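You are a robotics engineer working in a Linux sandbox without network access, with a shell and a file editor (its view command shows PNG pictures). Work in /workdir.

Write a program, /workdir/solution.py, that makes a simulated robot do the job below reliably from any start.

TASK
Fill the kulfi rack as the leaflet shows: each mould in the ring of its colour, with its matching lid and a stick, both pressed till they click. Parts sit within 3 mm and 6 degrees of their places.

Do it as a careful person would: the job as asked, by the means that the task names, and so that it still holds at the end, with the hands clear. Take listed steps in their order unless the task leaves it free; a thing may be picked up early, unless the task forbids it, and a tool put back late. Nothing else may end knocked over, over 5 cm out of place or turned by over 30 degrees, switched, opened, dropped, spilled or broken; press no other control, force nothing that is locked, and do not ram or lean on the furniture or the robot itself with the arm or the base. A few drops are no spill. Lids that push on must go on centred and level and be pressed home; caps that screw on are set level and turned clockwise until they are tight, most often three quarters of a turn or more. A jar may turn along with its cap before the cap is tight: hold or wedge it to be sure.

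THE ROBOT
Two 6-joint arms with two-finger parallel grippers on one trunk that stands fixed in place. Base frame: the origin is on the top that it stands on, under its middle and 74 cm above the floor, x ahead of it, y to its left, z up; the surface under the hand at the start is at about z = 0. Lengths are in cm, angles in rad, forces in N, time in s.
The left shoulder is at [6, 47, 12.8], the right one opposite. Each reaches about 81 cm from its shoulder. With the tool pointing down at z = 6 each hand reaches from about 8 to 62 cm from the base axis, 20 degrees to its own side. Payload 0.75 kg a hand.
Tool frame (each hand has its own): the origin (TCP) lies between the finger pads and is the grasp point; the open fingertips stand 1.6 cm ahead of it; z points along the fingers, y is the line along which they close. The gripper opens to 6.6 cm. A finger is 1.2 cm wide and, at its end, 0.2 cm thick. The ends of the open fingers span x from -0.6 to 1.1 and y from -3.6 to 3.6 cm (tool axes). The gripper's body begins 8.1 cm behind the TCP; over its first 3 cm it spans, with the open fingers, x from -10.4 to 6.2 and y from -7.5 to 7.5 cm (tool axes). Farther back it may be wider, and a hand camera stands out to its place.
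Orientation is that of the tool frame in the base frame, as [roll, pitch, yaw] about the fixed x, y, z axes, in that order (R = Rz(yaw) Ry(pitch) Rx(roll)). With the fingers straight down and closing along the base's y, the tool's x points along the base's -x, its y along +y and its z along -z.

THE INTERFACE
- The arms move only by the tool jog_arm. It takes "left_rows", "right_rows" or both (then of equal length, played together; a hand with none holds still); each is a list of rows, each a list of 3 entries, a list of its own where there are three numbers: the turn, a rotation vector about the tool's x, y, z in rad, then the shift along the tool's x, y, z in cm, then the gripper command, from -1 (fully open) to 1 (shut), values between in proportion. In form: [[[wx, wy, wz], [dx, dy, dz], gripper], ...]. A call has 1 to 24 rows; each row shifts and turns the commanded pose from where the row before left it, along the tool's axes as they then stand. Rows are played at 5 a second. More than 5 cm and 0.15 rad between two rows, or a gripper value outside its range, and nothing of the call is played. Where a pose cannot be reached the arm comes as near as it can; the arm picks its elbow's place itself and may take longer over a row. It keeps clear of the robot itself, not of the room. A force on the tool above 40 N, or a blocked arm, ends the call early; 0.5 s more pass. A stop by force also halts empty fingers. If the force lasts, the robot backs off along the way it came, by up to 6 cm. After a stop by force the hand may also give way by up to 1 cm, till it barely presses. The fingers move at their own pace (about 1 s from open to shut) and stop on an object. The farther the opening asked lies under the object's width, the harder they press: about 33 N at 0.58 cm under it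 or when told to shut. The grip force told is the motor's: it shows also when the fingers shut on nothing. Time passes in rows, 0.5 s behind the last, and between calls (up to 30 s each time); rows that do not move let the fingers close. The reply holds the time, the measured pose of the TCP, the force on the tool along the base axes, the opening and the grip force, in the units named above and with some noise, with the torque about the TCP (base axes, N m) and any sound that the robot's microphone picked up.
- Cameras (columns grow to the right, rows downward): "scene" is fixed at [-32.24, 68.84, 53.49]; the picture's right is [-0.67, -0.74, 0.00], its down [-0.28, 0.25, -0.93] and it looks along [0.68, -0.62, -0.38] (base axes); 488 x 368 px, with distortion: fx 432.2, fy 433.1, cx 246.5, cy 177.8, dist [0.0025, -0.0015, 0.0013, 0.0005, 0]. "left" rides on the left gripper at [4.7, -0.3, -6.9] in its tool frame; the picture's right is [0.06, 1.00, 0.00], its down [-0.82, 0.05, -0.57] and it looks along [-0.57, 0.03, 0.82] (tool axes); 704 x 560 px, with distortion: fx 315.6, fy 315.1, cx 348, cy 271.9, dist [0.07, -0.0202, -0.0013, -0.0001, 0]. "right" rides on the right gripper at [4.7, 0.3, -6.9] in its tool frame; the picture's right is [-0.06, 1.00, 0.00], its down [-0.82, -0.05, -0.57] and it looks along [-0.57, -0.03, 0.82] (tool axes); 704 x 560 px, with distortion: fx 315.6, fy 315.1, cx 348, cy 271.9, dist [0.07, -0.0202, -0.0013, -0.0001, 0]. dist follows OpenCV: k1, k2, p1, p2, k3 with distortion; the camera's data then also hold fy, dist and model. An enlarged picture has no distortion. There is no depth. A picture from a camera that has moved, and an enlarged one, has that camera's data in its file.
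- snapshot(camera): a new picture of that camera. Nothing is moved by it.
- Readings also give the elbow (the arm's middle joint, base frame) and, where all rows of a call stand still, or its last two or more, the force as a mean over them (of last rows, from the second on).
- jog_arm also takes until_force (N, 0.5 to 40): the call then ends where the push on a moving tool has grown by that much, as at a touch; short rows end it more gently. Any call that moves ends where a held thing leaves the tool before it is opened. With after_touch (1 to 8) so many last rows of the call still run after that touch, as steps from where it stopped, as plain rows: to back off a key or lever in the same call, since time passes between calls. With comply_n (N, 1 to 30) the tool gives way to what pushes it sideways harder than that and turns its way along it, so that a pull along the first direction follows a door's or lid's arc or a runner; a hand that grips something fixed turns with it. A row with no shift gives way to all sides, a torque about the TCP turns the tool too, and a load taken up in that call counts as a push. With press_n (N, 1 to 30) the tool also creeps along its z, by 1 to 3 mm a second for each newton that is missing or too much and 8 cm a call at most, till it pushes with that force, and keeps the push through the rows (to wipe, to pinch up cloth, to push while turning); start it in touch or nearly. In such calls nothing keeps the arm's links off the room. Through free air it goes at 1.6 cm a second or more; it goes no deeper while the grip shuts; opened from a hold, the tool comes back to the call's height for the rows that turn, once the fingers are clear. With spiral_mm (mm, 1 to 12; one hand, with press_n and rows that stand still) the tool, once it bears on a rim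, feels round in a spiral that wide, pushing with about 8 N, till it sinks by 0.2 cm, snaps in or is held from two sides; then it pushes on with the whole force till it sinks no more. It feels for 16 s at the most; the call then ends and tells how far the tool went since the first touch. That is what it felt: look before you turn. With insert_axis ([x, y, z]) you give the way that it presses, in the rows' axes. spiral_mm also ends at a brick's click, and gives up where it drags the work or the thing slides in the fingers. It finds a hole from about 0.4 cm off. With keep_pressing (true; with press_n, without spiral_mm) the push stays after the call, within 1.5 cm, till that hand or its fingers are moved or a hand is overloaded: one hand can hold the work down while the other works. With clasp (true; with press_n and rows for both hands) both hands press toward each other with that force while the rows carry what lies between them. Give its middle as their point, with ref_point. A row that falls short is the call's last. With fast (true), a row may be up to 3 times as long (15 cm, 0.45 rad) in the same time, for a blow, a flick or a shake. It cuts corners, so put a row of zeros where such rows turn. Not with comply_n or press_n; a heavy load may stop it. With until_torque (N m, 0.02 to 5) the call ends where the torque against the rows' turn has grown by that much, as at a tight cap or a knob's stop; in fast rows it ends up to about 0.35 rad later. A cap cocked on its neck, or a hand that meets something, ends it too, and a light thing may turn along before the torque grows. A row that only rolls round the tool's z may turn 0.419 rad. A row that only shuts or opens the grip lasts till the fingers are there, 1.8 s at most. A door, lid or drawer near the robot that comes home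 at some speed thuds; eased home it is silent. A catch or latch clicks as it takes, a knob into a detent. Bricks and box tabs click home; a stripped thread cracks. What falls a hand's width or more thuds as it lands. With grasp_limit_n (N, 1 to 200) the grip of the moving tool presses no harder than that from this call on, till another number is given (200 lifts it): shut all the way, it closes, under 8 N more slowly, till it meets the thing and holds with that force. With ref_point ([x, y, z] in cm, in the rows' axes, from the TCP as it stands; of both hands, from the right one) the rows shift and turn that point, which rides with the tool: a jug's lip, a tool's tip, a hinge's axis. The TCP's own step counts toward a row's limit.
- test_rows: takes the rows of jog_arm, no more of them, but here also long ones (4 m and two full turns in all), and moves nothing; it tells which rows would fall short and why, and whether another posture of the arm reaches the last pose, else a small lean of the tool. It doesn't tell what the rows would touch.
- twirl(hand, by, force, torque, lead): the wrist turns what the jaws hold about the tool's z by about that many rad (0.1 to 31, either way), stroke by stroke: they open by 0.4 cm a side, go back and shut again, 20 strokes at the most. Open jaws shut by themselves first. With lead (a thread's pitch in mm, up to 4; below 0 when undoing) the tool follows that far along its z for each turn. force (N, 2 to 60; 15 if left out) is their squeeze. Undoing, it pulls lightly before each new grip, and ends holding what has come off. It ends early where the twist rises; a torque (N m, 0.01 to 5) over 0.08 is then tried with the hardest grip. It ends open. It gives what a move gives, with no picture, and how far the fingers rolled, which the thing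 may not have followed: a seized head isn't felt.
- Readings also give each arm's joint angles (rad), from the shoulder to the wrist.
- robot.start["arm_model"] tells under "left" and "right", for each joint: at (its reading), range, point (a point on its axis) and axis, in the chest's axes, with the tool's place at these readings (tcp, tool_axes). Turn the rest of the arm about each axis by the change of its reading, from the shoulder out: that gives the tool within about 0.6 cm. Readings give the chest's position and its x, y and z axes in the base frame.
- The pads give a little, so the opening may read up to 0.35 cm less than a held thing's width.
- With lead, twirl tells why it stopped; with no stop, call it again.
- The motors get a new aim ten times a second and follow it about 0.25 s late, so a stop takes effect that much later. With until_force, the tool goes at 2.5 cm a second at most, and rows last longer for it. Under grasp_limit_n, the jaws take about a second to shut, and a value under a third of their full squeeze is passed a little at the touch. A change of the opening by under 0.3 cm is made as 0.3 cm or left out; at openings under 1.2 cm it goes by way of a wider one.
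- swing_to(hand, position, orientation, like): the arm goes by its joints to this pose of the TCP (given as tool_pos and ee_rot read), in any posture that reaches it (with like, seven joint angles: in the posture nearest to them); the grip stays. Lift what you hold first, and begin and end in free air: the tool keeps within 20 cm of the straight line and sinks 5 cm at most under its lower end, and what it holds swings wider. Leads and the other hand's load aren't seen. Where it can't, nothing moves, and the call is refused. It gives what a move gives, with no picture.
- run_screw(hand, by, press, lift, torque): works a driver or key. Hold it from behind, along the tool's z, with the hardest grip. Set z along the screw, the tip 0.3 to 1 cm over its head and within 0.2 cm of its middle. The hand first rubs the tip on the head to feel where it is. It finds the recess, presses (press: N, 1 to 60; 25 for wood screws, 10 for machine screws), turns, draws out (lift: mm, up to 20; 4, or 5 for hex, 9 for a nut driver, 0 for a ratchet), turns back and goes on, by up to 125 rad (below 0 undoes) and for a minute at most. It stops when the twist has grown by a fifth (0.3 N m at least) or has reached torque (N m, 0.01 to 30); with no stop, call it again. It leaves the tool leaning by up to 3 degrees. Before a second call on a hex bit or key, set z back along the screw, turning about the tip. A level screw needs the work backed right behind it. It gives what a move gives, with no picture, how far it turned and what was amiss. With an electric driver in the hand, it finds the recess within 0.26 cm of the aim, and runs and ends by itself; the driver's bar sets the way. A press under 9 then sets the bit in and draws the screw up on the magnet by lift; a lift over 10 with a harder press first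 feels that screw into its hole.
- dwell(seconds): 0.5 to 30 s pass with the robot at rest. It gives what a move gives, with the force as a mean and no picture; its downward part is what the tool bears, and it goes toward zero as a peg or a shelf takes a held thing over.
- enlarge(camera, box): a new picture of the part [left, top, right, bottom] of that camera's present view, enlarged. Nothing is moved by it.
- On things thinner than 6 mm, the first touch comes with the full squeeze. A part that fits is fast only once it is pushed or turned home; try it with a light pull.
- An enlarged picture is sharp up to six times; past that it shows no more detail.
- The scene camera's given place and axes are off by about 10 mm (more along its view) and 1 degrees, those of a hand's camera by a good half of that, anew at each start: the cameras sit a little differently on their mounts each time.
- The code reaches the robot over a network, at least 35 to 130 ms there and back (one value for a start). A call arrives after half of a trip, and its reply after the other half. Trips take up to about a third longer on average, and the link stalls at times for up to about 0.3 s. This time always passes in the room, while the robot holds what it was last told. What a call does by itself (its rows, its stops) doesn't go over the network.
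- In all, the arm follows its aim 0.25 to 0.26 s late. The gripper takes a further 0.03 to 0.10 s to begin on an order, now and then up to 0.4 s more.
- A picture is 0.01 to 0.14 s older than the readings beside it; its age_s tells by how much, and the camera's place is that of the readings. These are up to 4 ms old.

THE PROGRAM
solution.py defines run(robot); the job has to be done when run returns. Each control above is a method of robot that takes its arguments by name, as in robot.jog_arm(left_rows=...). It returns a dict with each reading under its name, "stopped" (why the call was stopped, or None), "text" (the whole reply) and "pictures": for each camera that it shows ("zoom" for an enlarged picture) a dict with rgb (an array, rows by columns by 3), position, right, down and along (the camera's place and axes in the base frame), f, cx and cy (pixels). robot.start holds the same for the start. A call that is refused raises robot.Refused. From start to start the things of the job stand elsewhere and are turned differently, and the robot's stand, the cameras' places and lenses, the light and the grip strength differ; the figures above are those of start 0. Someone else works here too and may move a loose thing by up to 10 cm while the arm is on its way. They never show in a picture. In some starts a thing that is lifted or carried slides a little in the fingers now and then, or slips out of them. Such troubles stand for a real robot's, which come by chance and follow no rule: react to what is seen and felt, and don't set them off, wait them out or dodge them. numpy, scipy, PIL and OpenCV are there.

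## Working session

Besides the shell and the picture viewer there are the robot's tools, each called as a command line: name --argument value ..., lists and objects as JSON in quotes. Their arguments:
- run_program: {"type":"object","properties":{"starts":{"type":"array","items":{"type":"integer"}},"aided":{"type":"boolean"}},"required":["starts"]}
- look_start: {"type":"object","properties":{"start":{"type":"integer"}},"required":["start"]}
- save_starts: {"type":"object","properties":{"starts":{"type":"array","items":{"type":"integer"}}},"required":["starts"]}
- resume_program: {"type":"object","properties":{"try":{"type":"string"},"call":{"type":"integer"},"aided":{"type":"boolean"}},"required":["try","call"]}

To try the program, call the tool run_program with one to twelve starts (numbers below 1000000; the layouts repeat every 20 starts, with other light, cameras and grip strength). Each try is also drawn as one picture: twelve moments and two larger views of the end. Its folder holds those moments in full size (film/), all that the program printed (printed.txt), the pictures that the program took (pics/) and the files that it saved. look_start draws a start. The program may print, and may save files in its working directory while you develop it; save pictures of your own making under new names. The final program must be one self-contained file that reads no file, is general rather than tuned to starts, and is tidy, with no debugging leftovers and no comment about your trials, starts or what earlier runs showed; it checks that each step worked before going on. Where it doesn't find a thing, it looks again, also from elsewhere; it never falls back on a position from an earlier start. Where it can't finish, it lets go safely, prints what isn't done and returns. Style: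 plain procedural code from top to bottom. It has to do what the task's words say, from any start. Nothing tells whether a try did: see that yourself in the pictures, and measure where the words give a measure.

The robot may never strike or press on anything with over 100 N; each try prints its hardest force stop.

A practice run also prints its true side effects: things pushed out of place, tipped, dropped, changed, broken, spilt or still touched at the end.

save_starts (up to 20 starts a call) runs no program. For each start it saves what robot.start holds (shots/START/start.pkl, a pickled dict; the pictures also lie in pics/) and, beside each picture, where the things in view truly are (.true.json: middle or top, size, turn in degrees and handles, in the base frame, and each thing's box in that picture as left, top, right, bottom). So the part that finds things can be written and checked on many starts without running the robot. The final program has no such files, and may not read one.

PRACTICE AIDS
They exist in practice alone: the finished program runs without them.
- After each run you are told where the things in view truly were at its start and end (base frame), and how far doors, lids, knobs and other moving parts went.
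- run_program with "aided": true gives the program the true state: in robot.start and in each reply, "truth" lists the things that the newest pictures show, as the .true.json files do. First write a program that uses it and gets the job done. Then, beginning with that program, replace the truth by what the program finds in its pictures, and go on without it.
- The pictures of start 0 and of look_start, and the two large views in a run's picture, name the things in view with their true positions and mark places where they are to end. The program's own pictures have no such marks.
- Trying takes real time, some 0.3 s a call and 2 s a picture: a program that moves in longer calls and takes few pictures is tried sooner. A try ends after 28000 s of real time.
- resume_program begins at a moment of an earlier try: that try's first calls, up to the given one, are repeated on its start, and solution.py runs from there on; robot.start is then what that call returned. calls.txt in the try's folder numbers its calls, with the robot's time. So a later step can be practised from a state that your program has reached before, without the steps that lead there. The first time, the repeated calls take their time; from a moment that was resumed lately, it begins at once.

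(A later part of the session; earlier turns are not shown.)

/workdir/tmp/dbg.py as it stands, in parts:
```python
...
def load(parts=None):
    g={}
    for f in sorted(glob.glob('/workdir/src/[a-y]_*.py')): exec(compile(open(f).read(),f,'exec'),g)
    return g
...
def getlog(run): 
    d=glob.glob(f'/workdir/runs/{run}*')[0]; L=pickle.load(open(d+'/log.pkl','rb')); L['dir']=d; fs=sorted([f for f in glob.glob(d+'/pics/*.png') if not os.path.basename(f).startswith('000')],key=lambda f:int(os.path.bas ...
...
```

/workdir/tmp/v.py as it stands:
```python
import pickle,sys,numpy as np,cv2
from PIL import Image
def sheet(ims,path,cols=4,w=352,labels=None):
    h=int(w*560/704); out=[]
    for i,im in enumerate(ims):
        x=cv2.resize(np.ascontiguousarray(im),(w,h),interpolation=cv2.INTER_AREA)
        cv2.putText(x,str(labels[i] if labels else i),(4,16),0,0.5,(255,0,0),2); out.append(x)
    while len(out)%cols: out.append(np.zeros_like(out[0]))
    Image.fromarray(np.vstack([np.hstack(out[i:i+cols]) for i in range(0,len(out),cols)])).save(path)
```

```bash
cd /workdir; cat src/f_steps.py src/z_dev.py tmp/build.py
```

```text
# ---------------------------------------------------------------- taking and placing

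def raised(pose, height):
    return pose[0] + UP * height, pose[1]


def held_pose(tool, hold):
    """A held part's pose, from the tool's pose and the part's pose in the tool's axes."""
    return tool[0] + tool[1] @ hold[0], tool[1] @ hold[1]


def hold_of(tool, part):
    return tool[1].T @ (part[0] - tool[0]), tool[1].T @ part[1]


def spot_part(view, kind, colour, place, span, heights=(0, -0.6, 0.6)):
    """The pose of a standing part near where it was last seen, or None."""
    spread = [0.5, 0.5, 0.5, 0.04, 0.04, 1e-4]
    found = [fit(view, OUTLINES[kind], (place, EYE), colour, spread, (8, 5, 3, 2.5))]
    found += [item for height in heights for item in search_parts(view, kind, colour, place + UP * height, span)]
    pose, support = polish(view, OUTLINES[kind], max(found, key=lambda item: item[1]), colour, spread)
    return pose if support > 0.5 else None


def spot_held(view, kind, colour, hold):
    """The held part's pose in the tool's axes, sought round the last one, or None."""
    (pos, rot), spread = held_pose(view["tool"], hold), [0.5, 0.5, 0.5, 0.1, 0.1, 0.1]
    pose, support = fit(view, OUTLINES[kind], (pos, rot), colour, spread, (5, 3, 2.5))
    for shift, tilt in [(0, 0), (-0.4, 0), (0.4, 0), (0, 0.15), (0, -0.15), (-0.9, 0)]:
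        if support < 0.65:
            guess = (pos + UP * shift, turn(view["tool"][1][:, 1] * tilt) @ rot)
            trial = fit(view, OUTLINES[kind], guess, colour, spread, (24, 12, 6, 3, 2.5))
            if trial[1] > support + 0.05:
                pose, support = trial
    return hold_of(view["tool"], pose) if support > 0.35 else None


def spot_rack(view, scene, close):
    """Correct the rack's pose by this picture, slightly if it is a close one; tells whether the rack was seen."""
    spread, reaches = ([0.2, 0.2, 0.3, 0.01, 0.01, 0.01], (12, 6, 3, 2.5)) if close else ([0.7, 0.7, 0.7, 0.04, 0.04, 0.04], (30, 20, 12, 6, 3, 2.5))
    pose, support = fit(view, filled_contours, scene["rack"], scene["filled"], spread, reaches, 1.0)
    if support > 0.25:
        scene["rack"] = pose
    return support > 0.25


def spot_seat(view, scene, kind, colour):
    """The pose in which a part of this kind is at home, by the rack and by what already stands in its ring."""
    seat = (ring_place(scene, colour, SEAT - LID_DEPTH * (kind == "stick")), scene["rack"][1])
    if kind == "mould":
        return seat
    pose, support = fit(view, seated_contours if kind == "lid" else covered_contours, seat, colour, [0.15, 0.15, 0.15, 0.01, 0.01, 1e-4], (10, 6, 3, 2.5))
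    pos, rot = pose if support > 0.3 else seat
    return pos + rot[:, 2] * (-LID_DEPTH if kind == "lid" else LID[-1][0]), rot


def take(arm, scene, kind, key, target):
    """Grip a waiting part and lift it; returns its pose in the tool's axes and the tool's lean, or None."""
    part, colour, place = PARTS[kind], "any" if kind == "stick" else key, scene[kind][key]
    plan = plan_grasp(arm, scene, kind, place, target)
    if plan is None:
        raise RuntimeError(f"there is no room to take the {colour} {kind}")
    rot, lean = plan
    arm["opening"] = part["open"]
    go_to(arm, grasp_pose(kind, np.array([*place[:2], max(part["carry"], 19)]), rot))
    step_to(arm, *grasp_pose(kind, place + 4 * UP - 4 * rot[:, 2] * [1, 1, 0], rot), pace=2.5)
    for height, span in ((1.5, 2.0), (0.0, 1.0), (0.0, 1.0)):
        seen = spot_part(look(arm), kind, colour, place, span)
        if seen is None:
            return None
        place = seen[0]
        settle(arm, *raised(grasp_pose(kind, place, rot), height), within=0.15 if height else 0.1)
    hold = hold_of(tool_pose(arm), seen)
    set_fingers(arm, 0.0)
    if abs(arm["width"] - part["width"]) < 0.45:
        lift = part["carry"] - place[2]
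        step_to(arm, *raised(tool_pose(arm), min(lift, 5.5)), pace=1.5)
        travel(arm, raised(grasp_pose(kind, place, rot), lift))
        hold = spot_held(look(arm), HELD[kind][0], colour, hold)
        if hold:
            return hold, lean
    set_fingers(arm, part["open"])
    return None


def over_seat(arm, kind, hold, seat, height):
    """The tool's pose that has the held part on the axis of its seat, at a height over it.

    Where that is out of reach, the part leans as little as need be and only its lower end is on the axis.
    """
    rot, foot = tool_pose(arm)[1], HELD[kind][1][0][0][0]
    rot = levelling(seat[1][:, 2]).T @ levelling((rot @ hold[1])[:, 2]) @ rot
    for lean in np.arange(0, 0.25, 0.01):
        facing = turn(-rot[:, 1] * lean) @ rot
        pose = seat[0] + seat[1][:, 2] * (height + foot) - facing @ (hold[0] + hold[1][:, 2] * foot), facing
        if wrist_distance(arm, pose) < WRIST_REACH + 1.3:
            break
    return pose


def withdraw(arm, height):
    pos, rot = tool_pose(arm)
    step_to(arm, pos + UP * height - height * rot[:, 2] * [1, 1, 0], rot, pace=1.5)


# For each kind of held part: its outline, the bodies that hide what is behind it, the places (back, up) over its seat
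# that it is brought to after each look, and the heights by which it is then lowered.
HELD = {
    "mould": ("mould", (MOULD,), ((0, 12.5), (0, 6.8), (0, 3.0), (0, 1.0)), (0.4, 0.0, -0.2)),
    "lid": ("lid", (LID,), ((3, 4.0), (0, 2.8), (0, 1.8)), (1.3, 0.9, 0.5, 0.1, -0.2)),
    "stick": ("whole stick", (SHAFT, FLANGE), ((3, 6.0), (0, 5.6), (0, 5.3)), (4.8, 4.3, 3.7, 2.8, 1.8, 0.9, 0.4)),
}


def put_in(arm, scene, kind, key, colour):
    """Take a waiting part and set it in its place in the rack; tells whether it got there."""
    target = ring_place(scene, colour)
    taken = take(arm, scene, kind, key, target)
    if taken is None:
        note("RESULT take", kind, colour, False)
        if kind != "stick":
            survey(arm, scene, kind, [colour])
        taken = take(arm, scene, kind, key, target)
    if taken is None:
        return False
    (hold, lean), (outline, bodies, stations, heights) = taken, HELD[kind]
    way = along(bearing(arm, target)[0])
    travel(arm, carry_route(arm, kind, target, lean)[0])
    for index, (back, height) in enumerate(stations):
        view = look(arm)
        hold = spot_held(view, "seated" if kind == "mould" and index > 2 else outline, "any" if kind == "stick" else colour, hold) or hold
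        view = without(view, *[body_points(held_pose(view["tool"], hold), body) for body in bodies])
        spot_rack(view, scene, index > 0)
        seat = spot_seat(view, scene, kind, colour)
        pos, rot = over_seat(arm, kind, hold, seat, height)
        settle(arm, pos - way * back, rot, 0.1 if index > 0 else 0.4)
        note("station", kind, colour, index, held_pose(tool_pose(arm), hold)[0] - seat[0] - UP * height + way * back)
    for height in heights:
        touched = step_to(arm, *over_seat(arm, kind, hold, seat, height))
        note("lower", kind, colour, height, held_pose(tool_pose(arm), hold)[0] - seat[0] - UP * height)
        if touched:
            break
    peek(arm, colour)
    set_fingers(arm, min(6.6, PARTS[kind]["width"] + (1.8 if kind == "stick" else 1.0)))
    withdraw(arm, 4.5)
    scene[kind][key] = seat[0]
    scene["filled"][colour] += 1
    peek(arm, colour)
    return True


def press_lid(arm, scene, colour):
    """Press a lid home with the fingertips on both sides of its collar; tells whether it clicked."""
    target = ring_place(scene, colour, SEAT)
    heading = bearing(arm, target)[0]
    rot, arm["opening"] = attitude(heading, least_lean(arm, target + 8 * UP)), 2.8
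    go_to(arm, (target + 8 * UP - 3 * along(heading), rot))
    for index, height in enumerate((2.5, 0.6)):
        view = look(arm)
        spot_rack(view, scene, index > 0)
        collar = spot_seat(view, scene, "stick", colour)[0]
        settle(arm, collar + UP * (height - 0.25) - rot @ FINGERTIP, rot, 0.12)
    clicked = press_home(arm)
    withdraw(arm, 3.0)
    peek(arm, colour)
    return clicked


def press_stick(arm, scene, colour):
    """Grip a stick that stands in a lid and press it home; tells whether it clicked."""
    target = ring_place(scene, colour, SEAT + 1)
    heading = bearing(arm, target)[0]
    rot, arm["opening"] = attitude(heading, least_lean(arm, target + 8 * UP)), 3.4
    go_to(arm, grasp_pose("stick", target + 7 * UP - 2 * along(heading), rot))
    view = look(arm)
    spot_rack(view, scene, False)
    place = spot_seat(view, scene, "stick", colour)[0] + 0.15 * UP
    for height in (3.8, 1.2, 0.0):
        settle(arm, *raised(grasp_pose("stick", place, rot), height), 0.12)
        seen = spot_part(look(arm), "stick", "any", place, 1.0) if height else None
        place = place if seen is None else seen[0]
    set_fingers(arm, 0.0)
    clicked = press_home(arm)
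    set_fingers(arm, 3.0)
    withdraw(arm, 4.5)
    peek(arm, colour)
    return clicked


def farthest_first(arm, scene, colours):
    return sorted(colours, key=lambda colour: -bearing(arm, ring_place(scene, colour))[1])


def do_moulds(left, right, scene):
    for group in MOULD_STEPS:
        for colour in farthest_first(left, scene, group):
            note("RESULT mould", colour, put_in(left, scene, "mould", colour, colour))
    park(left)
    checkpoint("moulds", left, right, scene)


def do_lids(left, right, scene):
    for colour in farthest_first(right, scene, RINGS):
        note("RESULT lid", colour, put_in(right, scene, "lid", colour, colour))
    park(right)
    checkpoint("lids", left, right, scene)


def do_lid_presses(left, right, scene):
    for colour in farthest_first(left, scene, RINGS):
        note("RESULT lid click", colour, press_lid(left, scene, colour))
    park(left)
    checkpoint("pressed", left, right, scene)


def do_sticks(left, right, scene):
    keys = sorted(scene["stick"], key=lambda key: scene["stick"][key][0])
    for key, colour in zip(keys, farthest_first(right, scene, RINGS)):
        note("RESULT stick", colour, put_in(right, scene, "stick", key, colour))
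    park(right)
    checkpoint("sticks", left, right, scene)


def do_stick_presses(left, right, scene):
    for colour in farthest_first(left, scene, RINGS):
        note("RESULT stick click", colour, press_stick(left, scene, colour))
    park(left)
    checkpoint("end", left, right, scene)


def run(robot):
    left, right = make_arm(robot, "left"), make_arm(robot, "right")
    scene = {"mould": {}, "lid": {}, "stick": {}, "filled": dict.fromkeys(RINGS, 0)}
    fix_aim(left)
    fix_aim(right)
    park(left)
    scene["rack"] = calibrate(right)
    survey(right, scene, "lid", HUES)
    survey(right, scene, "stick", range(5))
    scene["block"] = list(scene["stick"].values())
    park(right)
    scene["rack"] = calibrate(left)
    survey(left, scene, "mould", HUES)
    checkpoint("surveyed", left, right, scene)
    for step in (do_moulds, do_lids, do_lid_presses, do_sticks, do_stick_presses):
        step(left, right, scene)

# ---- dev hooks
import pickle, traceback, time, base64, sys
np.set_printoptions(linewidth=200, suppress=True, precision=2)
LOG = {"calls": [], "views": {}, "fits": [], "marks": {}, "n": 0, "notes": []}
class Proxy:
    def __init__(s, robot): s.r = robot; s.start = robot.start; s.Refused = robot.Refused
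    def __getattr__(s, name):
        def call(**k):
            reply = getattr(s.r, name)(**k); LOG["n"] += 1
            f = sys._getframe(1); where = []
            while f and len(where) < 7: where.append(f"{f.f_code.co_name}:{f.f_lineno}"); f = f.f_back
            LOG["calls"].append((LOG["n"], name, k, {a: b for a, b in reply.items() if a != "pictures"}, where))
            if reply.get("stopped"): print("STOP", LOG["n"], reply["stopped"], where[1:5])
            return reply
        return call
_make_view, _fit, _run = make_view, fit, run
def make_view(arm, picture):
    view = _make_view(arm, picture); view["id"] = LOG["n"]
    LOG["views"][LOG["n"]] = dict(side=arm["side"], pic={k: v for k, v in picture.items() if k != "rgb"}, width=arm["width"], read=view["read"], mount_given=arm["mount_given"])
    return view
def fit(view, contours_of, pose, colour, spread, reaches=(12, 6, 3, 2.5), contrast_weight=2.0):
    out = _fit(view, contours_of, pose, colour, spread, reaches, contrast_weight)
    LOG["fits"].append(dict(id=view["id"], what=contours_of.__name__, start=pose, colour=dict(colour) if isinstance(colour, dict) else colour, spread=spread, reaches=reaches, pose=out[0], support=out[1],
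                            tool=view["tool"], camera=view["camera"], hidden=cv2.imencode(".png", view["hidden"])[1].tobytes(), by=sys._getframe(1).f_code.co_name))
    return out
def checkpoint(name, left, right, scene):
    LOG["marks"][name] = pickle.dumps((LOG["n"], [{k: v for k, v in a.items() if k != "robot"} for a in (left, right)], scene))
    pickle.dump(LOG, open("log.pkl", "wb"))
def run(robot):
    robot = Proxy(robot); t0 = time.process_time()
    try:
        if "STATE" in globals():
            LOG["n"], (left, right), scene = pickle.loads(base64.b64decode(STATE))
            left["robot"] = right["robot"] = robot
            resume(left, right, scene)
        else:
            _run(robot)
    except Exception:
        print(traceback.format_exc()[-900:])
    print("cpu", round(time.process_time() - t0), "calls", LOG["n"])
    pickle.dump(LOG, open("log.pkl", "wb"))
def zoom(arm, point, half=110):
    v = look(arm); u = np.clip(project(v, point), [half, half * .8], [704 - half, 560 - half * .8])
    z = arm["robot"].enlarge(camera=arm["side"], box=[int(u[0] - half), int(u[1] - half * .8), int(u[0] + half), int(u[1] + half * .8)])
    return make_view(arm, z["pictures"]["zoom"])
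def tell(tag, arm, r):
    print(tag, LOG["n"], tool_pose(arm)[0], "lag", arm["aim"][0] - arm["read"][0], "F", arm["force"].round(0), arm["width"], {k: v for k, v in r.items() if not k.startswith(("left", "right", "chest", "t", "pic")) and v})
def truth(arm, word):
    r = arm["robot"].snapshot(camera=arm["side"]); make_view(arm, r["pictures"][arm["side"]])
    t = r.get("truth"); t = t["things"] if isinstance(t, dict) else t
    print("  truth", [(x["name"].split()[-1], x["centre"], x["tilt"]) for x in t or [] if word in x["name"]])
def note(*a):
    LOG["notes"].append((LOG["n"], *a))
    if a[0].startswith("RESULT") and not a[-1]: print(LOG["n"], *a)
def peek(arm, colour):
    look(arm)
import sys,glob,pickle,base64
# build.py [dev|final] [run mark resume_file]
mode=sys.argv[1]
s='\n'.join(open(f).read().rstrip('\n')+'\n' for f in sorted(glob.glob('/workdir/src/[a-y]_*.py')))
if mode=='dev':
    s+=open('/workdir/src/z_dev.py').read()
    if len(sys.argv)>2:
        m=pickle.load(open(f'/workdir/runs/{sys.argv[2]}/log.pkl','rb'))['marks'][sys.argv[3]]
        print('resume at call',pickle.loads(m)[0])
        s+=f'\nSTATE={base64.b64encode(m)!r}\n'+open(sys.argv[4]).read()
else:
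    s=''.join(l for l in s.splitlines(True) if not l.strip().startswith(('checkpoint(','note(','peek(')))
compile(s,'solution.py','exec'); open('/workdir/solution.py','w').write(s)
```

```bash
cd /workdir; cat tmp/dbg.py tmp/n.py tmp/s.py tmp/crop.py tmp/st.py; ls runs/019_start102 runs/019_start102/pics | head -40; cat runs/019_start102/printed.txt | head -50
```

```text
import pickle,sys,glob,os,time,json
import numpy as np,cv2
from PIL import Image
np.set_printoptions(linewidth=200,suppress=True,precision=2)
def load(parts=None):
    g={}
    for f in sorted(glob.glob('/workdir/src/[a-y]_*.py')): exec(compile(open(f).read(),f,'exec'),g)
    return g
class Rb: pass
def rb(st): r=Rb(); r.start=st; return r
def img(view): return (view['light']**(1/2.2)*255).astype(np.uint8).copy()
def draw(S,im,view,contours,col=(255,0,0)):
    for P,n,c in contours:
        if not len(P): continue
        U=S['project'](view,P); d,ok=S['find_edges'](view,c,U,n,2.5,2.0)
        for u,k,dd in zip(U,ok,d): cv2.circle(im,(int(round(u[0])),int(round(u[1]))),1,(0,255,255) if k and abs(dd)<.8 else col,-1)
    return im
from v import sheet
def getlog(run): 
    d=glob.glob(f'/workdir/runs/{run}*')[0]; L=pickle.load(open(d+'/log.pkl','rb')); L['dir']=d; fs=sorted([f for f in glob.glob(d+'/pics/*.png') if not os.path.basename(f).startswith('000')],key=lambda f:int(os.path.basename(f).split('_')[0])); L['files']=dict(zip(list(L['views'])[::-1],fs[::-1])); L['views']={k:v for k,v in L['views'].items() if v}; return L
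def getview(S,L,f):
    i=f['id'] if isinstance(f,dict) else f; v=L['views'][i]
    pic=dict(v['pic']); pic['rgb']=np.array(Image.open(L['files'][i]).convert('RGB'))
    arm=dict(mount_given=v['mount_given'],mount=v['mount_given'],width=v['width'],offset=np.zeros(3),skew=np.eye(3))
    view=S['make_view'](arm,pic)
    if isinstance(f,dict): view.update(tool=f['tool'],camera=f['camera'],hidden=cv2.imdecode(np.frombuffer(f['hidden'],np.uint8),0))
    return view
def show(S,L,ids,path='/workdir/tmp/a.png',cols=4,w=450,verbose=True,minsup=0.25):
    ims=[]
    for i in ids:
        fs=[f for f in L['fits'] if f['id']==i]; im=img(getview(S,L,i))
        for f in fs:
            if verbose: print(i,f['by'],f['what'][:5],f['colour'],f['pose'][0],np.degrees(f['pose'][1][:2,2]),round(f['support'],2))
            if f['support']<minsup: continue
            v=getview(S,L,f)
            for P,n,c in S[f['what']](v,f['pose'],f['colour']):
                if len(P): k=S['visible'](v,S['project'](v,P)); draw(S,im,v,[(P[k],n[k],c)])
        ims.append(im)
    sheet(ims,path,cols=cols,w=w,labels=list(ids))
import sys; sys.path.insert(0,'/workdir/tmp')
from dbg import *
L=getlog(sys.argv[1]); a,b=int(sys.argv[2]),int(sys.argv[3]); word=sys.argv[4] if len(sys.argv)>4 else None
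notes={}
for x in L['notes']: notes.setdefault(x[0],[]).append(x[1:])
last={}
for n,name,k,r,w in L['calls']:
    T=r.get('truth') or []; T=T['things'] if isinstance(T,dict) else T
    if not a<=n<=b: continue
    h='left' if 'left_rows' in k else 'right' if 'right_rows' in k else None
    ws=[x.split(':')[0] for x in w[1:4]]
    if name in('snapshot','enlarge'):
        fs=[f for f in L['fits'] if f['id']==n]; best={}
        for f in fs:
            key=(f['what'][:6],f['by'] if f['by'] not in('polish','search_parts') else 'spot')
            if key not in best or f['support']>best[key]['support']: best[key]=f
        print(n,'snap',ws[:2],' '.join(f"{k[0]}{f['pose'][0]}{np.degrees(f['pose'][1][:2,2]).round(0)}:{f['support']:.2f}" for k,f in best.items()))
        if word: print('      T',[(t['name'].split()[0][:2]+t['name'].split()[-1][0],t['centre'],t['tilt']) for t in T if any(x in t['name'] for x in word.split(',')) and (t['centre'][2]>5.5 or len(sys.argv)>5)])
    elif h: print(n,h[0],len(k[h+'_rows']),np.array(r[h+'_tool_pos']),np.array(r[h+'_force']).round(0),r[h+'_gripper_width'],(r['stopped'] or '')[:20],r.get('heard',''),ws[:2],*[' '.join(str(y) for y in x) for x in notes.get(n,[])])
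    else: print(n,name)
import sys; sys.path.insert(0,'/workdir/tmp')
from dbg import *
S=load(); L=getlog(sys.argv[1]); a,b=int(sys.argv[2]),int(sys.argv[3]); ids=[i for i in L['views'] if a<=i<=b]
cols=int(sys.argv[4]) if len(sys.argv)>4 else 4
show(S,L,ids,cols=cols,w=1800//cols if cols>2 else 704,verbose=len(sys.argv)<=5)
import sys; sys.path.insert(0,'/workdir/tmp')
from dbg import *
S=load(); ims=[]; labs=[]
what=sys.argv[1]; half=int(sys.argv[2])
for a in sys.argv[3:]:
    run,ids=a.split(':'); L=getlog(run)
    for i in map(int,ids.split(',')):
        fs=[f for f in L['fits'] if f['id']==i and f['what'].startswith(what)]; f=max(fs,key=lambda f:f['support']); v=getview(S,L,f); im=img(v)
        cs=S[f['what']](v,f['pose'],f['colour']); U=S['project'](v,np.vstack([c[0] for c in cs])); u=np.clip((U.min(0)+U.max(0))/2,[half,half*.8],[704-half,560-half*.8]).astype(int)
        k=3; im=cv2.resize(im,None,fx=k,fy=k,interpolation=cv2.INTER_CUBIC)
        for P,n,c in cs:
            if len(P):
                U=S['project'](v,P); d,ok=S['find_edges'](v,c,U,n,2.5,2.0); vis=S['visible'](v,U)
                for p,o,dd,vv in zip(U,ok,d,vis):
                    if vv: cv2.circle(im,(int(p[0]*k+1),int(p[1]*k+1)),2,(0,255,255) if o and abs(dd)<1 else (255,0,0),-1)
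        h2=int(half*.8); ims.append(im[(u[1]-h2)*k:(u[1]+h2)*k,(u[0]-half)*k:(u[0]+half)*k]); labs.append(f"{run[4:]} {i} {f['support']:.2f}")
sheet(ims,'/workdir/tmp/a.png',cols=min(4,len(ims)),w=470,labels=labs)
import sys; sys.path.insert(0,'/workdir/tmp')
from dbg import *
for run in sys.argv[1:]:
    L=getlog(run); R={n:r for n,_,_,r,_ in L['calls']}; rows={}
    for x in L['notes']:
        if x[1] in('station','lower') and x[2]!='mould':
            side='right'; r=R[x[0]]
            if 'right_tool_pos' not in r: continue
            p=np.array(r[side+'_tool_pos']); w=p[:2]-[6,-47]; d=np.linalg.norm(w); w/=d; e=x[5]
            rows.setdefault((x[2],x[3]),[]).append(f"{e[:2]@w*10:3.0f},{(w[0]*e[1]-w[1]*e[0])*10:2.0f},{e[2]*10:3.0f}"+('|' if x[1]=='station' else ' '))
            rows[(x[2],x[3])][0:0]=[] ; rows[(x[2],x[3],'d')]=(d,r['right_joint angles'][3])
    print(run)
    for k,v in rows.items():
        if len(k)==2: print(f"{k[0][0]}{k[1][0]} {rows[k+('d',)][0]:.0f} {rows[k+('d',)][1]:.2f}",' '.join(v))
runs/019_start102:
calls.txt
film
film.png
log.pkl
pics
printed.txt
solution.py

runs/019_start102/pics:
000_left.json
000_left.png
000_right.json
000_right.png
000_scene.json
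000_scene.png
007_right.json
007_right.png
010_right.json
010_right.png
014_right.json
014_right.png
017_right.json
017_right.png
021_right.json
021_right.png
024_right.json
024_right.png
029_left.json
029_left.png
033_left.json
033_left.png
036_left.json
036_left.png
040_left.json
040_left.png
043_left.json
043_left.png
047_left.json
047_left.png
STOP 454 stopped in row 1 (left hand): the force on the tool passed its limit at 40 N (the readings are from after the stop); the commanded pose is now the measured one ['press_home:234', 'press_lid:985', 'do_lid_presses:1033', 'run:1068']
457 RESULT lid click green False
476 RESULT lid click blue False
499 RESULT lid click yellow False
518 RESULT lid click orange False
535 RESULT lid click pink False
792 RESULT stick click green False
STOP 814 stopped in row 1 (left hand): the force on the tool passed its limit at 40 N (the readings are from after the stop); the commanded pose is now the measured one ['press_home:234', 'press_stick:1005', 'do_stick_presses:1048', 'run:1068']
818 RESULT stick click blue False
STOP 840 stopped in row 1 (left hand): the force on the tool passed its limit at 43 N (the readings are from after the stop); the commanded pose is now the measured one ['press_home:234', 'press_stick:1005', 'do_stick_presses:1048', 'run:1068']
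844 RESULT stick click yellow False
864 RESULT stick click orange False
895 RESULT stick click pink False
cpu 28 calls 897
```

```bash
cd /workdir; python3 - <<'E'
import sys; sys.path.insert(0,'/workdir/tmp')
from dbg import *
for run in ['019_start102','019_start110','019_start116','019_start119','019_start107']:
    L=getlog(run); print(run,{k:pickle.loads(v)[0] for k,v in L['marks'].items()})
    n,(l,r),sc=pickle.loads(L['marks']['surveyed'])
    S=load()
    for a in (l,r): print('  ',a['side'],'skew',np.degrees(S['turn_vector'](a['skew'])),'off',a['offset'],'mount',a['mount'][0]-a['mount_given'][0],np.degrees(S['turn_vector'](a['mount'][1]@a['mount_given'][1].T)))
    racks=[f for f in L['fits'] if f['what']=='rack_contours' and f['id']<=n]
    for f in racks: print('   ',f['id'],L['views'][f['id']]['side'],f['pose'][0],round(np.degrees(np.arctan2(f['pose'][1][1,0],f['pose'][1][0,0])),1),round(f['support'],2))
    print('  left rack',sc['rack'][0],np.degrees(np.arctan2(sc['rack'][1][1,0],sc['rack'][1][0,0])))
    T=[c[3].get('truth') for c in L['calls'] if c[3].get('truth')]
    for t in T:
        t=t['things'] if isinstance(t,dict) else t
        x=[q for q in t if 'rack' in q['name']]
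        if x: print('  T',{k:v for k,v in x[0].items() if k in('centre','turn','yaw')}); break
E
```

```text
019_start102 {'surveyed': 37, 'moulds': 209, 'lids': 435, 'pressed': 537, 'sticks': 765, 'end': 897}
   left skew [-0.27  0.09  2.91] off [-0.   -0.   -0.04] mount [-0.17  1.01  0.35] [-0.11  0.07 -0.1 ]
   right skew [ 0.03 -1.16  2.05] off [-0.   -0.   -0.03] mount [ 0.25  0.24 -0.02] [ 0.02 -0.02 -0.03]
    6 right [33.54 10.89  5.49] -30.8 0.89
    9 right [33.73 11.17  5.71] -30.8 0.86
    12 right [33.47 10.56  5.33] -31.0 0.87
    15 right [33.95 10.77  5.44] -31.1 0.79
    25 left [33.33 11.07  5.65] -31.8 0.88
    28 left [33.54 10.85  5.69] -31.9 0.88
    31 left [33.01 11.49  5.56] -31.9 0.9
    34 left [32.91 10.9   5.6 ] -31.9 0.92
  left rack [33.52 11.32  5.6 ] -29.004666331396823
  T {'centre': [33.5, 11.3, 2.8], 'yaw': -29.0}
019_start110 {'surveyed': 55, 'moulds': 215, 'lids': 394, 'pressed': 478, 'sticks': 657, 'end': 753}
   left skew [-2.71  0.77  3.15] off [-0.   -0.   -0.05] mount [-0.35  0.05  0.49] [-0.01 -0.19 -0.  ]
   right skew [ 0.04 -2.57 -0.18] off [-0.   -0.   -0.03] mount [-0.2  -0.56 -0.04] [ 0.02  0.   -0.01]
    6 right [27.95 10.44  5.65] 39.3 0.85
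    9 right [28.21 10.49  5.86] 39.1 0.82
    12 right [28.26 10.26  5.  ] 39.1 0.85
    15 right [28.27 10.34  5.27] 38.5 0.8
    34 left [29.63 12.02  5.55] 35.8 0.9
    37 left [29.81 11.31  5.74] 35.5 0.84
    40 left [28.9  12.26  5.09] 35.4 0.81
    43 left [29.   11.65  5.14] 35.3 0.91
  left rack [29.52 11.3   5.6 ] 38.5711437305437
  T {'centre': [29.0, 10.8, 2.8], 'yaw': 39.0}
019_start116 {'surveyed': 37, 'moulds': 219, 'lids': 375, 'pressed': 470, 'sticks': 655, 'end': 781}
   left skew [ 1.55 -3.17  0.42] off [-0.   -0.   -0.23] mount [0. 0. 0.] [0. 0. 0.]
   right skew [ 1.17  1.76 -0.44] off [-0.   -0.   -1.15] mount [0. 0. 0.] [0. 0. 0.]
    6 right [31.48  8.92  6.6 ] 115.7 0.91
    9 right [31.42  8.96  6.38] 115.8 0.87
    12 right [31.35  9.18  6.96] 115.8 0.87
    15 right [31.18  9.08  6.61] 116.2 0.81
    25 left [29.06  9.32  5.8 ] 113.6 0.86
    28 left [29.28  9.59  5.25] 113.9 0.85
    31 left [29.39  9.26  6.23] 114.0 0.89
    34 left [29.15  9.29  5.71] 114.1 0.92
  left rack [30.18  9.83  5.6 ] 114.44802858256854
  T {'centre': [30.5, 9.8, 2.8], 'yaw': 115.0}
019_start119 {'surveyed': 37, 'moulds': 232, 'lids': 441, 'pressed': 535, 'sticks': 706, 'end': 818}
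   left skew [-0.35 -3.97 -4.47] off [0.   0.   0.04] mount [-0.14  0.88 -0.04] [-0.06  0.05  0.02]
   right skew [ 1.65 -2.19 -0.61] off [-0.   -0.   -0.67] mount [0. 0. 0.] [0. 0. 0.]
    6 right [20.62  8.8   6.32] 14.8 0.8
    9 right [20.96  8.77  6.3 ] 14.6 0.79
    12 right [21.15  8.66  5.67] 14.6 0.88
    15 right [21.02  8.68  5.58] 14.1 0.81
    25 left [20.35  9.81  6.06] 18.0 0.86
    28 left [20.65 11.8   4.78] 18.8 0.83
    31 left [20.95  9.73  6.01] 18.6 0.82
    34 left [21.08 10.98  5.02] 18.7 0.92
  left rack [21.29 10.39  5.6 ] 14.181063053928506
  T {'centre': [21.6, 9.8, 2.8], 'yaw': 14.0}
019_start107 {'surveyed': 37, 'moulds': 220, 'lids': 396, 'pressed': 471, 'sticks': 656, 'end': 747}
   left skew [ 2.04 -0.95 -0.88] off [-0.  -0.  -0.1] mount [ 0.59 -0.35 -0.65] [-0.09 -0.02  0.06]
   right skew [ 1.27  2.88 -1.22] off [0.   0.   0.33] mount [ 0.   -0.37  0.32] [-0.05 -0.04  0.05]
    6 right [26.97 11.24  4.85] -80.5 0.86
    9 right [26.83 11.25  4.73] -80.3 0.82
    12 right [26.92 11.8   5.64] -80.2 0.83
    15 right [26.59 11.59  5.17] -79.6 0.86
    25 left [25.73 10.47  5.36] -80.9 0.89
    28 left [25.43 11.15  5.56] -80.7 0.88
    31 left [25.94 10.82  6.05] -80.7 0.87
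    34 left [25.71 10.97  6.01] -80.7 0.94
  left rack [25.82 11.44  5.6 ] -81.62185456051978
  T {'centre': [26.2, 11.7, 2.8], 'yaw': -82.0}
```

```bash
cd /workdir; python3 tmp/n.py 019_start102 215 275 lid | cut -c1-260
```

```text
215 r 1 [ 37.18 -18.03   3.54] [ 7.  9. -3.] 6.6   ['step_to', 'settle']
216 snap ['take', 'put_in'] lid_co[ 37.17 -18.64   0.17][-1. -0.]:0.89 lid_co[ 37.17 -18.64   0.17][-1. -0.]:0.89
      T []
217 r 3 [ 37.23 -18.2    2.62] [0. 2. 3.] 6.6   ['step_to', 'settle']
218 r 1 [ 37.14 -18.24   2.23] [-6. -8.  3.] 6.6   ['step_to', 'settle']
219 r 1 [ 37.17 -18.16   2.22] [-7. -9.  3.] 6.6   ['step_to', 'settle']
220 snap ['take', 'put_in'] lid_co[ 37.13 -18.67   0.2 ][-1. -0.]:0.78 lid_co[ 37.13 -18.67   0.2 ][-1. -0.]:0.80
      T []
221 r 1 [ 37.19 -18.16   2.22] [-1. -2.  6.] 6.58   ['step_to', 'settle']
222 r 2 [ 37.28 -18.18   2.24] [-0. -1.  3.] 5.1   ['set_fingers', 'take']
223 r 5 [ 37.23 -18.01   7.11] [-0.  1. -4.] 5.1   ['step_to', 'take']
224 r 3 [ 36.72 -18.17  14.69] [-0.  1. -5.] 5.1   ['travel', 'take']
225 snap ['take', 'put_in'] lid_co[ 36.71 -18.7   12.68][1. 1.]:0.75
      T [('pil', [36.8, -18.5, 13.7], 2)]
226 r 23 [23.96  8.87 16.86] [-3. -8. -2.] 5.1   ['travel', 'put_in']
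227 snap ['put_in', 'do_lids'] lid_co[24.03  9.35 14.84][3. 1.]:0.62 filled[33.44 11.18  5.25][ 1. -0.]:0.51 seated[28.48 17.74 10.35][ 1. -0.]:0.27
      T [('pil', [23.9, 9.5, 15.8], 2)]
228 r 6 [26.22 14.1  15.15] [ -4. -11.  -2.] 5.1   ['step_to', 'settle']
229 r 1 [26.5  14.19 15.37] [-1. -6. -0.] 5.1   ['step_to', 'settle']
230 r 1 [26.48 14.21 15.41] [ -3. -10.  -1.] 5.1   ['step_to', 'settle']
231 r 1 [26.43 14.23 15.46] [-3. -9. -2.] 5.1   ['step_to', 'settle']
232 r 1 [26.44 14.33 15.53] [ -4. -11.  -2.] 5.1   ['step_to', 'settle'] station lid pink 0 [-0.92 -0.08  0.03]
233 snap ['put_in', 'do_lids'] lid_co[26.53 14.79 13.52][ 1. -0.]:0.63 filled[33.42 11.06  5.32][2. 0.]:0.48 seated[28.55 17.75 10.34][ 2. -0.]:0.59
      T [('pil', [26.4, 14.9, 14.5], 0)]
234 r 4 [27.29 17.18 14.25] [ -4. -13.  -2.] 5.1   ['step_to', 'settle']
235 r 1 [27.22 17.22 14.3 ] [-2. -3.  1.] 5.1   ['step_to', 'settle']
236 r 1 [27.22 17.27 14.3 ] [ -4. -13.  -2.] 5.1   ['step_to', 'settle']
237 r 1 [27.22 17.27 14.3 ] [-3. -9. -1.] 5.1   ['step_to', 'settle']
238 r 1 [27.22 17.27 14.3 ] [ -4. -10.  -1.] 5.1   ['step_to', 'settle'] station lid pink 1 [-1.17 -0.    0.  ]
239 snap ['put_in', 'do_lids'] lid_co[27.32 17.77 12.29][ 2. -0.]:0.65 filled[33.4  11.05  5.31][ 1. -0.]:0.39 seated[28.56 17.72 10.35][1. 0.]:0.48
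      T [('pil', [27.2, 17.9, 13.3], 1)]
240 r 1 [27.33 17.55 14.  ] [0. 2. 2.] 5.1   ['step_to', 'settle']
241 r 1 [27.37 17.49 13.55] [1. 1. 2.] 5.1   ['step_to', 'settle']
242 r 1 [27.44 17.37 13.27] [-1. -4.  2.] 5.1   ['step_to', 'settle']
243 r 1 [27.35 17.24 12.81] [2. 5. 2.] 5.1   ['step_to', 'settle']
244 r 1 [27.34 17.24 12.8 ] [-3. -7. -0.] 5.1   ['step_to', 'settle'] station lid pink 2 [-1.07 -0.03 -0.51]
245 r 1 [27.35 17.35 12.8 ] [0. 2. 3.] 5.1   ['step_to', 'put_in'] lower lid pink 1.3 [-1.05  0.1  -0.01]
246 r 1 [27.37 17.36 12.42] [0. 2. 3.] 5.1   ['step_to', 'put_in'] lower lid pink 0.9 [-1.03  0.11  0.01]
247 r 1 [27.4  17.45 12.4 ] [1. 4. 9.] 5.1   ['step_to', 'put_in'] lower lid pink 0.5 [-0.99  0.21  0.4 ]
248 r 1 [27.45 17.57 12.37] [-1. -3.  6.] 5.1   ['step_to', 'put_in'] lower lid pink 0.1 [-0.93  0.36  0.77]
249 r 1 [27.45 17.56 12.36] [ 2.  6. 10.] 5.1   ['step_to', 'put_in'] lower lid pink -0.2 [-0.93  0.34  1.06]
250 snap ['peek', 'put_in'] 
      T [('pil', [27.4, 18.2, 11.4], 0)]
251 r 2 [26.48 17.64 11.7 ] [-3. -7.  3.] 6.16   ['set_fingers', 'put_in']
252 r 5 [24.75 14.2  15.53] [ 5. 12. -0.] 6.2   ['step_to', 'withdraw']
253 snap ['peek', 'put_in'] 
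      T []
254 r 2 [23.35 13.46 19.05] [ 0.  1. -4.] 6.6   ['travel', 'rise']
255 r 12 [ 23.17 -11.64  20.94] [2. 9. 1.] 6.6   ['travel', 'go_to']
256 r 6 [ 21.18 -11.26   7.1 ] [0. 0. 3.] 6.6   ['step_to', 'take']
257 snap ['take', 'put_in'] lid_co[ 24.36 -11.74   0.13][-1. -1.]:0.89 lid_co[ 24.36 -11.74   0.13][-1. -1.]:0.89
      T []
258 r 5 [ 23.65 -11.91   3.38] [-0.  2.  3.] 6.6   ['step_to', 'settle']
259 r 2 [ 23.69 -11.76   3.38] [-2. -1. -1.] 6.6   ['step_to', 'settle']
260 r 1 [ 23.79 -11.85   3.5 ] [ 0.  4. -4.] 6.6   ['step_to', 'settle']
261 r 1 [ 23.8  -11.74   3.72] [ 0.  0. -5.] 6.6   ['step_to', 'settle']
262 snap ['take', 'put_in'] lid_co[ 24.39 -11.76   0.19][-1. -1.]:0.89 lid_co[ 24.39 -11.76   0.19][-1. -1.]:0.89
      T []
263 r 3 [ 23.72 -12.15   2.56] [-1.  2.  3.] 6.6   ['step_to', 'settle']
264 r 1 [ 23.79 -11.86   2.25] [-2. -9.  3.] 6.56   ['step_to', 'settle']
265 r 1 [ 23.79 -11.87   2.26] [-1. -2.  1.] 6.6   ['step_to', 'settle']
266 r 1 [ 23.82 -11.81   2.26] [-2. -8.  4.] 6.56   ['step_to', 'settle']
267 r 1 [ 23.82 -11.81   2.27] [-1. -3.  4.] 6.56   ['step_to', 'settle']
268 snap ['take', 'put_in'] lid_co[ 24.41 -11.74   0.18][-1. -1.]:0.90 lid_co[ 24.41 -11.74   0.18][-1. -1.]:0.90
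      T []
269 r 1 [ 23.83 -11.79   2.26] [-3. -7.  6.] 6.53   ['step_to', 'settle']
270 r 1 [ 23.86 -11.76   2.27] [-1.  0.  3.] 6.56   ['step_to', 'settle']
271 r 1 [ 23.88 -11.61   2.25] [ -2. -10.   7.] 6.51   ['step_to', 'settle']
272 r 2 [ 23.87 -11.48   2.17] [-1. -4.  4.] 5.13   ['set_fingers', 'take']
273 r 5 [ 23.77 -11.74   7.19] [ 1.  0. -5.] 5.13   ['step_to', 'take']
274 r 3 [ 23.37 -12.62  15.23] [ 0.  1. -4.] 5.13   ['travel', 'take']
275 snap ['take', 'put_in'] lid_co[ 23.94 -12.71  13.24][0. 1.]:0.83
      T [('yel', [23.9, -12.4, 14.3], 2)]
```

```bash
cd /workdir; python3 - <<'E'
import sys; sys.path.insert(0,'/workdir/tmp')
from dbg import *
L=getlog('019_start102')
for n,name,k,r,w in L['calls']:
    if 226<=n<=238 and name=='jog_arm':
        print(n,np.array(k['right_rows'][-1][0]).round(3),np.array(k['right_rows'][-1][1]),np.array(r['right_joint angles']).round(3).tolist(),np.array(r['right_ee_rot']))
        if n in (226,228,237): print(r['text'][:900])
E
```

```text
226 [-0.08  0.   -0.09] [-0.64  1.01  0.54] [1.25, 0.375, 0.0, 1.412, 0.045, 0.656, -0.016] [ 3.1   0.7  -1.92]
t: 222.2
left_tool_pos: [24.2, 41.75, 25.04]
left_ee_rot: [3.136, -0.009, 3.091]
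left_force: [3.5, -1.2, 3.3]
left_torque: [-0.02, -0.15, 0.0]
left_gripper_width: 5.52
left_finger_force: 0.0
left_joint angles: [0.284, -0.552, 0.0, 2.004, -0.003, 1.7, 0.232]
left_elbow: [-4.2, 50.02, 41.52]
right_tool_pos: [23.96, 8.87, 16.86]
right_ee_rot: [3.096, 0.7, -1.92]
right_force: [-2.9, -7.5, -1.6]
right_torque: [0.19, -0.09, -0.01]
right_gripper_width: 5.1
right_finger_force: 29.0
right_joint angles: [1.25, 0.375, 0.0, 1.412, 0.045, 0.656, -0.016]
right_elbow: [11.18, -31.3, 38.49]
right joints allow a turn about the tool's z of: [2.967, -2.967]
chest position: [0.0, -0.01, 12.81]
chest axes: [[1.0, 0.0, 0.0], [0.0, 1.0, 0.0], [0.0, 0.0, 1.0]]
228 [ 0. -0. -0.] [-0.54 -0.1   0.81] [1.244, 0.588, 0.0, 1.124, 0.031, 0.719, -0.021] [ 3.12  0.71 -1.9 ]
t: 224.3
left_tool_pos: [24.2, 41.75, 25.04]
left_ee_rot: [3.136, -0.009, 3.091]
left_force: [4.1, -1.3, 3.2]
left_torque: [0.01, -0.18, 0.03]
left_gripper_width: 5.52
left_finger_force: 0.0
left_joint angles: [0.284, -0.552, 0.0, 2.004, -0.003, 1.7, 0.232]
left_elbow: [-4.2, 50.02, 41.52]
right_tool_pos: [26.22, 14.1, 15.15]
right_ee_rot: [3.119, 0.712, -1.901]
right_force: [-3.5, -10.8, -2.4]
right_torque: [0.24, -0.03, -0.04]
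right_gripper_width: 5.1
right_finger_force: 28.8
right_joint angles: [1.244, 0.588, 0.0, 1.124, 0.031, 0.719, -0.021]
right_elbow: [12.91, -26.49, 34.51]
right joints allow a turn about the tool's z of: [2.967, -2.967]
chest position: [0.0, -0.01, 12.81]
chest axes: [[1.0, 0.0, 0.0], [0.0, 1.0, 0.0], [0.0, 0.0, 1.0]]
229 [ 0.01 -0.01  0.  ] [-0.33  0.2  -0.17] [1.246, 0.59, 0.0, 1.114, 0.01, 0.721, -0.003] [ 3.13  0.72 -1.9 ]
230 [-0. -0.  0.] [-0.04 -0.4   0.03] [1.246, 0.59, 0.0, 1.112, 0.01, 0.721, -0.007] [ 3.13  0.72 -1.9 ]
231 [-0.  0. -0.] [ 0.03  0.39 -0.03] [1.246, 0.59, 0.0, 1.112, 0.014, 0.721, -0.007] [ 3.13  0.72 -1.9 ]
232 [-0. -0. -0.] [-0.03 -0.33  0.03] [1.246, 0.592, 0.0, 1.108, 0.017, 0.721, -0.009] [ 3.13  0.72 -1.9 ]
234 [-0.  0.  0.] [-0.36  0.11  0.74] [1.246, 0.735, 0.0, 0.894, 0.017, 0.796, -0.003] [ 3.12  0.72 -1.91]
235 [-0. -0.  0.] [ 0.01 -0.19 -0.07] [1.248, 0.737, 0.0, 0.89, 0.021, 0.798, -0.003] [ 3.12  0.72 -1.91]
236 [ 0. -0. -0.] [-0.05  0.18  0.05] [1.248, 0.738, 0.0, 0.888, 0.023, 0.798, -0.005] [ 3.12  0.72 -1.91]
237 [ 0. -0.  0.] [ 0.02 -0.16 -0.02] [1.248, 0.738, 0.0, 0.888, 0.023, 0.798, -0.005] [ 3.12  0.72 -1.91]
t: 231.2
left_tool_pos: [24.2, 41.75, 25.04]
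left_ee_rot: [3.136, -0.009, 3.091]
left_force: [4.5, -1.9, 2.9]
left_torque: [0.01, -0.15, 0.0]
left_gripper_width: 5.52
left_finger_force: 0.0
left_joint angles: [0.284, -0.552, 0.0, 2.004, -0.003, 1.7, 0.232]
left_elbow: [-4.2, 50.02, 41.52]
right_tool_pos: [27.22, 17.27, 14.3]
right_ee_rot: [3.116, 0.719, -1.909]
right_force: [-2.7, -9.2, -1.0]
right_torque: [0.0, -0.06, 0.01]
right_gripper_width: 5.1
right_finger_force: 29.2
right_joint angles: [1.248, 0.738, 0.0, 0.888, 0.023, 0.798, -0.005]
right_elbow: [13.8, -23.68, 31.01]
right joints allow a turn about the tool's z of: [2.967, -2.967]
chest position: [0.0, -0.01, 12.81]
chest axes: [[1.0, 0.0, 0.0], [0.0, 1.0, 0.0], [0.0, 0.0, 1.0]]
238 [-0.  0. -0.] [-0.01  0.15  0.01] [1.248, 0.738, 0.0, 0.888, 0.023, 0.798, -0.005] [ 3.12  0.72 -1.91]
```

```bash
cd /workdir; cat > tmp/lag.py <<'E'
import sys; sys.path.insert(0,'/workdir/tmp')
from dbg import *
from scipy.spatial.transform import Rotation as R
def lags(L,side):
    out=[]; aim=None
    for n,name,k,r,w in L['calls']:
        if name=='swing_to' and k['hand']==side: aim=(np.array(k['position']),R.from_euler('xyz',k['orientation']).as_matrix())
        if name=='jog_arm' and side+'_rows' in k:
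            p,m=aim
            for row in k[side+'_rows']: p=p+m@np.array(row[1]); m=m@R.from_rotvec(row[0]).as_matrix()
            rp,rm=np.array(r[side+'_tool_pos']),R.from_euler('xyz',r[side+'_ee_rot']).as_matrix()
            aim=(rp,rm) if r['stopped'] else (p,m)
            out.append((n,rp,p-rp,np.degrees(R.from_matrix(m@rm.T).as_rotvec()),r,w))
    return out
if __name__=='__main__':
    L=getlog(sys.argv[1]); a,b=int(sys.argv[3]),int(sys.argv[4])
    for n,rp,d,dr,r,w in lags(L,sys.argv[2]):
        if a<=n<=b: print(n,rp,d,dr.round(1),[l for l in r['text'].split('\n') if not l.startswith(('left','right','chest','t:'))],w[2].split(':')[0])
E
python3 tmp/lag.py 019_start102 right 0 260 | cut -c1-250
```

```text
4 [27.08 -3.84 25.25] [ 0.08 -0.04  0.67] [ 0.8 -0.5  0.2] [] go_to
7 [34.71 -5.39 21.33] [-0.01  0.09  0.7 ] [ 1.2 -0.9  0.3] [] go_to
10 [20.02  1.47 21.24] [0.24 0.11 0.79] [ 1.1 -0.3 -0.4] [] go_to
13 [23.76 -9.79 20.56] [-0.15 -0.2   1.11] [ 1.8 -0.9  0.1] [] go_to
16 [ 21.01 -17.84  21.73] [-0.01 -0.16  0.73] [ 1.3 -0.5 -0.7] [] go_to
19 [ 21.   -17.86  21.71] [ 0.   -0.14  0.75] [ 1.3 -0.5 -0.7] [] go_to
22 [ 24.29 -41.86  25.04] [-0.29 -0.14  0.13] [-0.  -0.4 -0.1] [] go_to
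210 [ 36.57 -18.17  21.01] [0.1  0.13 0.73] [ 0.6 -1.  -0.5] [] go_to
211 [ 36.48 -18.06  21.03] [0.24 0.07 0.71] [ 0.  -1.7 -3.5] [] go_to
212 [ 35.94 -15.3    6.48] [0.51 0.07 0.24] [-0.1 -1.3 -2.8] [] take
214 [ 37.14 -18.04   3.  ] [0.77 0.04 1.55] [ 0.9 -2.5 -2.8] [] settle
215 [ 37.18 -18.03   3.54] [ 0.75 -0.06  1.68] [ 0.8 -2.3 -2.7] [] settle
217 [ 37.23 -18.2    2.62] [ 0.46 -0.08  0.36] [-0.5 -1.4 -3.2] [] settle
218 [ 37.14 -18.24   2.23] [0.57 0.33 0.55] [-0.1 -1.3 -2.7] [] settle
219 [ 37.17 -18.16   2.22] [0.55 0.36 0.53] [ 0.1 -0.9 -2. ] [] settle
221 [ 37.19 -18.16   2.22] [0.34 0.19 0.3 ] [-0.2 -0.4 -1.5] [] settle
222 [ 37.28 -18.18   2.24] [0.25 0.21 0.28] [-0.2 -0.8 -2.4] [] take
223 [ 37.23 -18.01   7.11] [0.58 0.27 2.  ] [ 1.3 -2.7 -3. ] [] take
224 [ 36.72 -18.17  14.69] [0.39 0.01 2.06] [ 1.3 -2.4 -2.8] [] take
226 [23.96  8.87 16.86] [1.72 0.95 0.62] [ 0.5 -1.2 -2.9] [] put_in
228 [26.22 14.1  15.15] [2.05 0.8  0.84] [ 0.5 -1.8 -3. ] [] settle
229 [26.5  14.19 15.37] [1.62 0.91 0.97] [ 0.9 -1.6 -2.7] [] settle
230 [26.48 14.21 15.41] [2.04 0.78 0.94] [ 0.9 -1.4 -2.9] [] settle
231 [26.43 14.23 15.46] [1.71 0.87 0.89] [ 0.8 -1.3 -2.7] [] settle
232 [26.44 14.33 15.53] [2.02 0.69 0.82] [ 0.6 -1.4 -2.8] [] settle
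234 [27.29 17.18 14.25] [1.89 0.85 0.88] [ 0.8 -1.2 -2.7] [] settle
235 [27.22 17.22 14.3 ] [2.12 0.69 0.88] [ 0.7 -1.3 -2.8] [] settle
236 [27.22 17.27 14.3 ] [1.98 0.77 0.88] [ 0.7 -1.4 -2.8] [] settle
237 [27.22 17.27 14.3 ] [2.12 0.69 0.88] [ 0.7 -1.4 -2.8] [] settle
238 [27.22 17.27 14.3 ] [1.98 0.77 0.88] [ 0.7 -1.4 -2.8] [] settle
240 [27.33 17.55 14.  ] [2.03 0.54 0.3 ] [ 0.1 -1.4 -2.8] [] settle
241 [27.37 17.49 13.55] [1.88 0.42 0.16] [-0.4 -1.3 -2.7] [] settle
242 [27.44 17.37 13.27] [1.96 0.51 0.35] [ 0.  -1.  -2.7] [] settle
243 [27.35 17.24 12.81] [1.91 0.65 0.81] [ 0.5 -1.3 -2.6] [] settle
244 [27.34 17.24 12.8 ] [1.97 0.66 0.82] [ 0.5 -1.3 -2.7] [] settle
245 [27.35 17.35 12.8 ] [1.89 0.57 0.34] [ 0.  -1.2 -2.8] [] put_in
246 [27.37 17.36 12.42] [1.94 0.56 0.3 ] [-0.  -1.2 -2.7] [] put_in
247 [27.4  17.45 12.4 ] [ 1.85  0.49 -0.09] [-0.4 -0.9 -2.6] [] put_in
248 [27.45 17.57 12.37] [ 1.87  0.36 -0.53] [-1.2 -0.6 -2.7] [] put_in
249 [27.45 17.56 12.36] [ 1.81  0.29 -0.82] [-1.4 -0.4 -2.8] [] put_in
251 [26.48 17.64 11.7 ] [ 2.78  0.21 -0.16] [-0.6 -0.8 -3.8] [] put_in
252 [24.75 14.2  15.53] [1.48 0.46 2.05] [ 1.5 -1.6 -2.8] [] withdraw
254 [23.35 13.46 19.05] [1.4  0.74 2.62] [ 2.2 -1.8 -2.3] [] rise
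255 [ 23.17 -11.64  20.94] [0.57 0.44 0.74] [ 0.4 -1.3 -3.2] [] go_to
256 [ 21.18 -11.26   7.1 ] [ 0.65  0.99 -0.06] [-0.4 -1.3 -2.6] [] take
258 [ 23.65 -11.91   3.38] [ 0.97  0.63 -0.05] [-0.2 -0.9 -2.7] [] settle
259 [ 23.69 -11.76   3.38] [0.98 1.27 0.76] [ 1.1 -1.1 -3. ] [] settle
260 [ 23.79 -11.85   3.5 ] [0.9  0.81 0.94] [ 1.  -1.5 -2.9] [] settle
```

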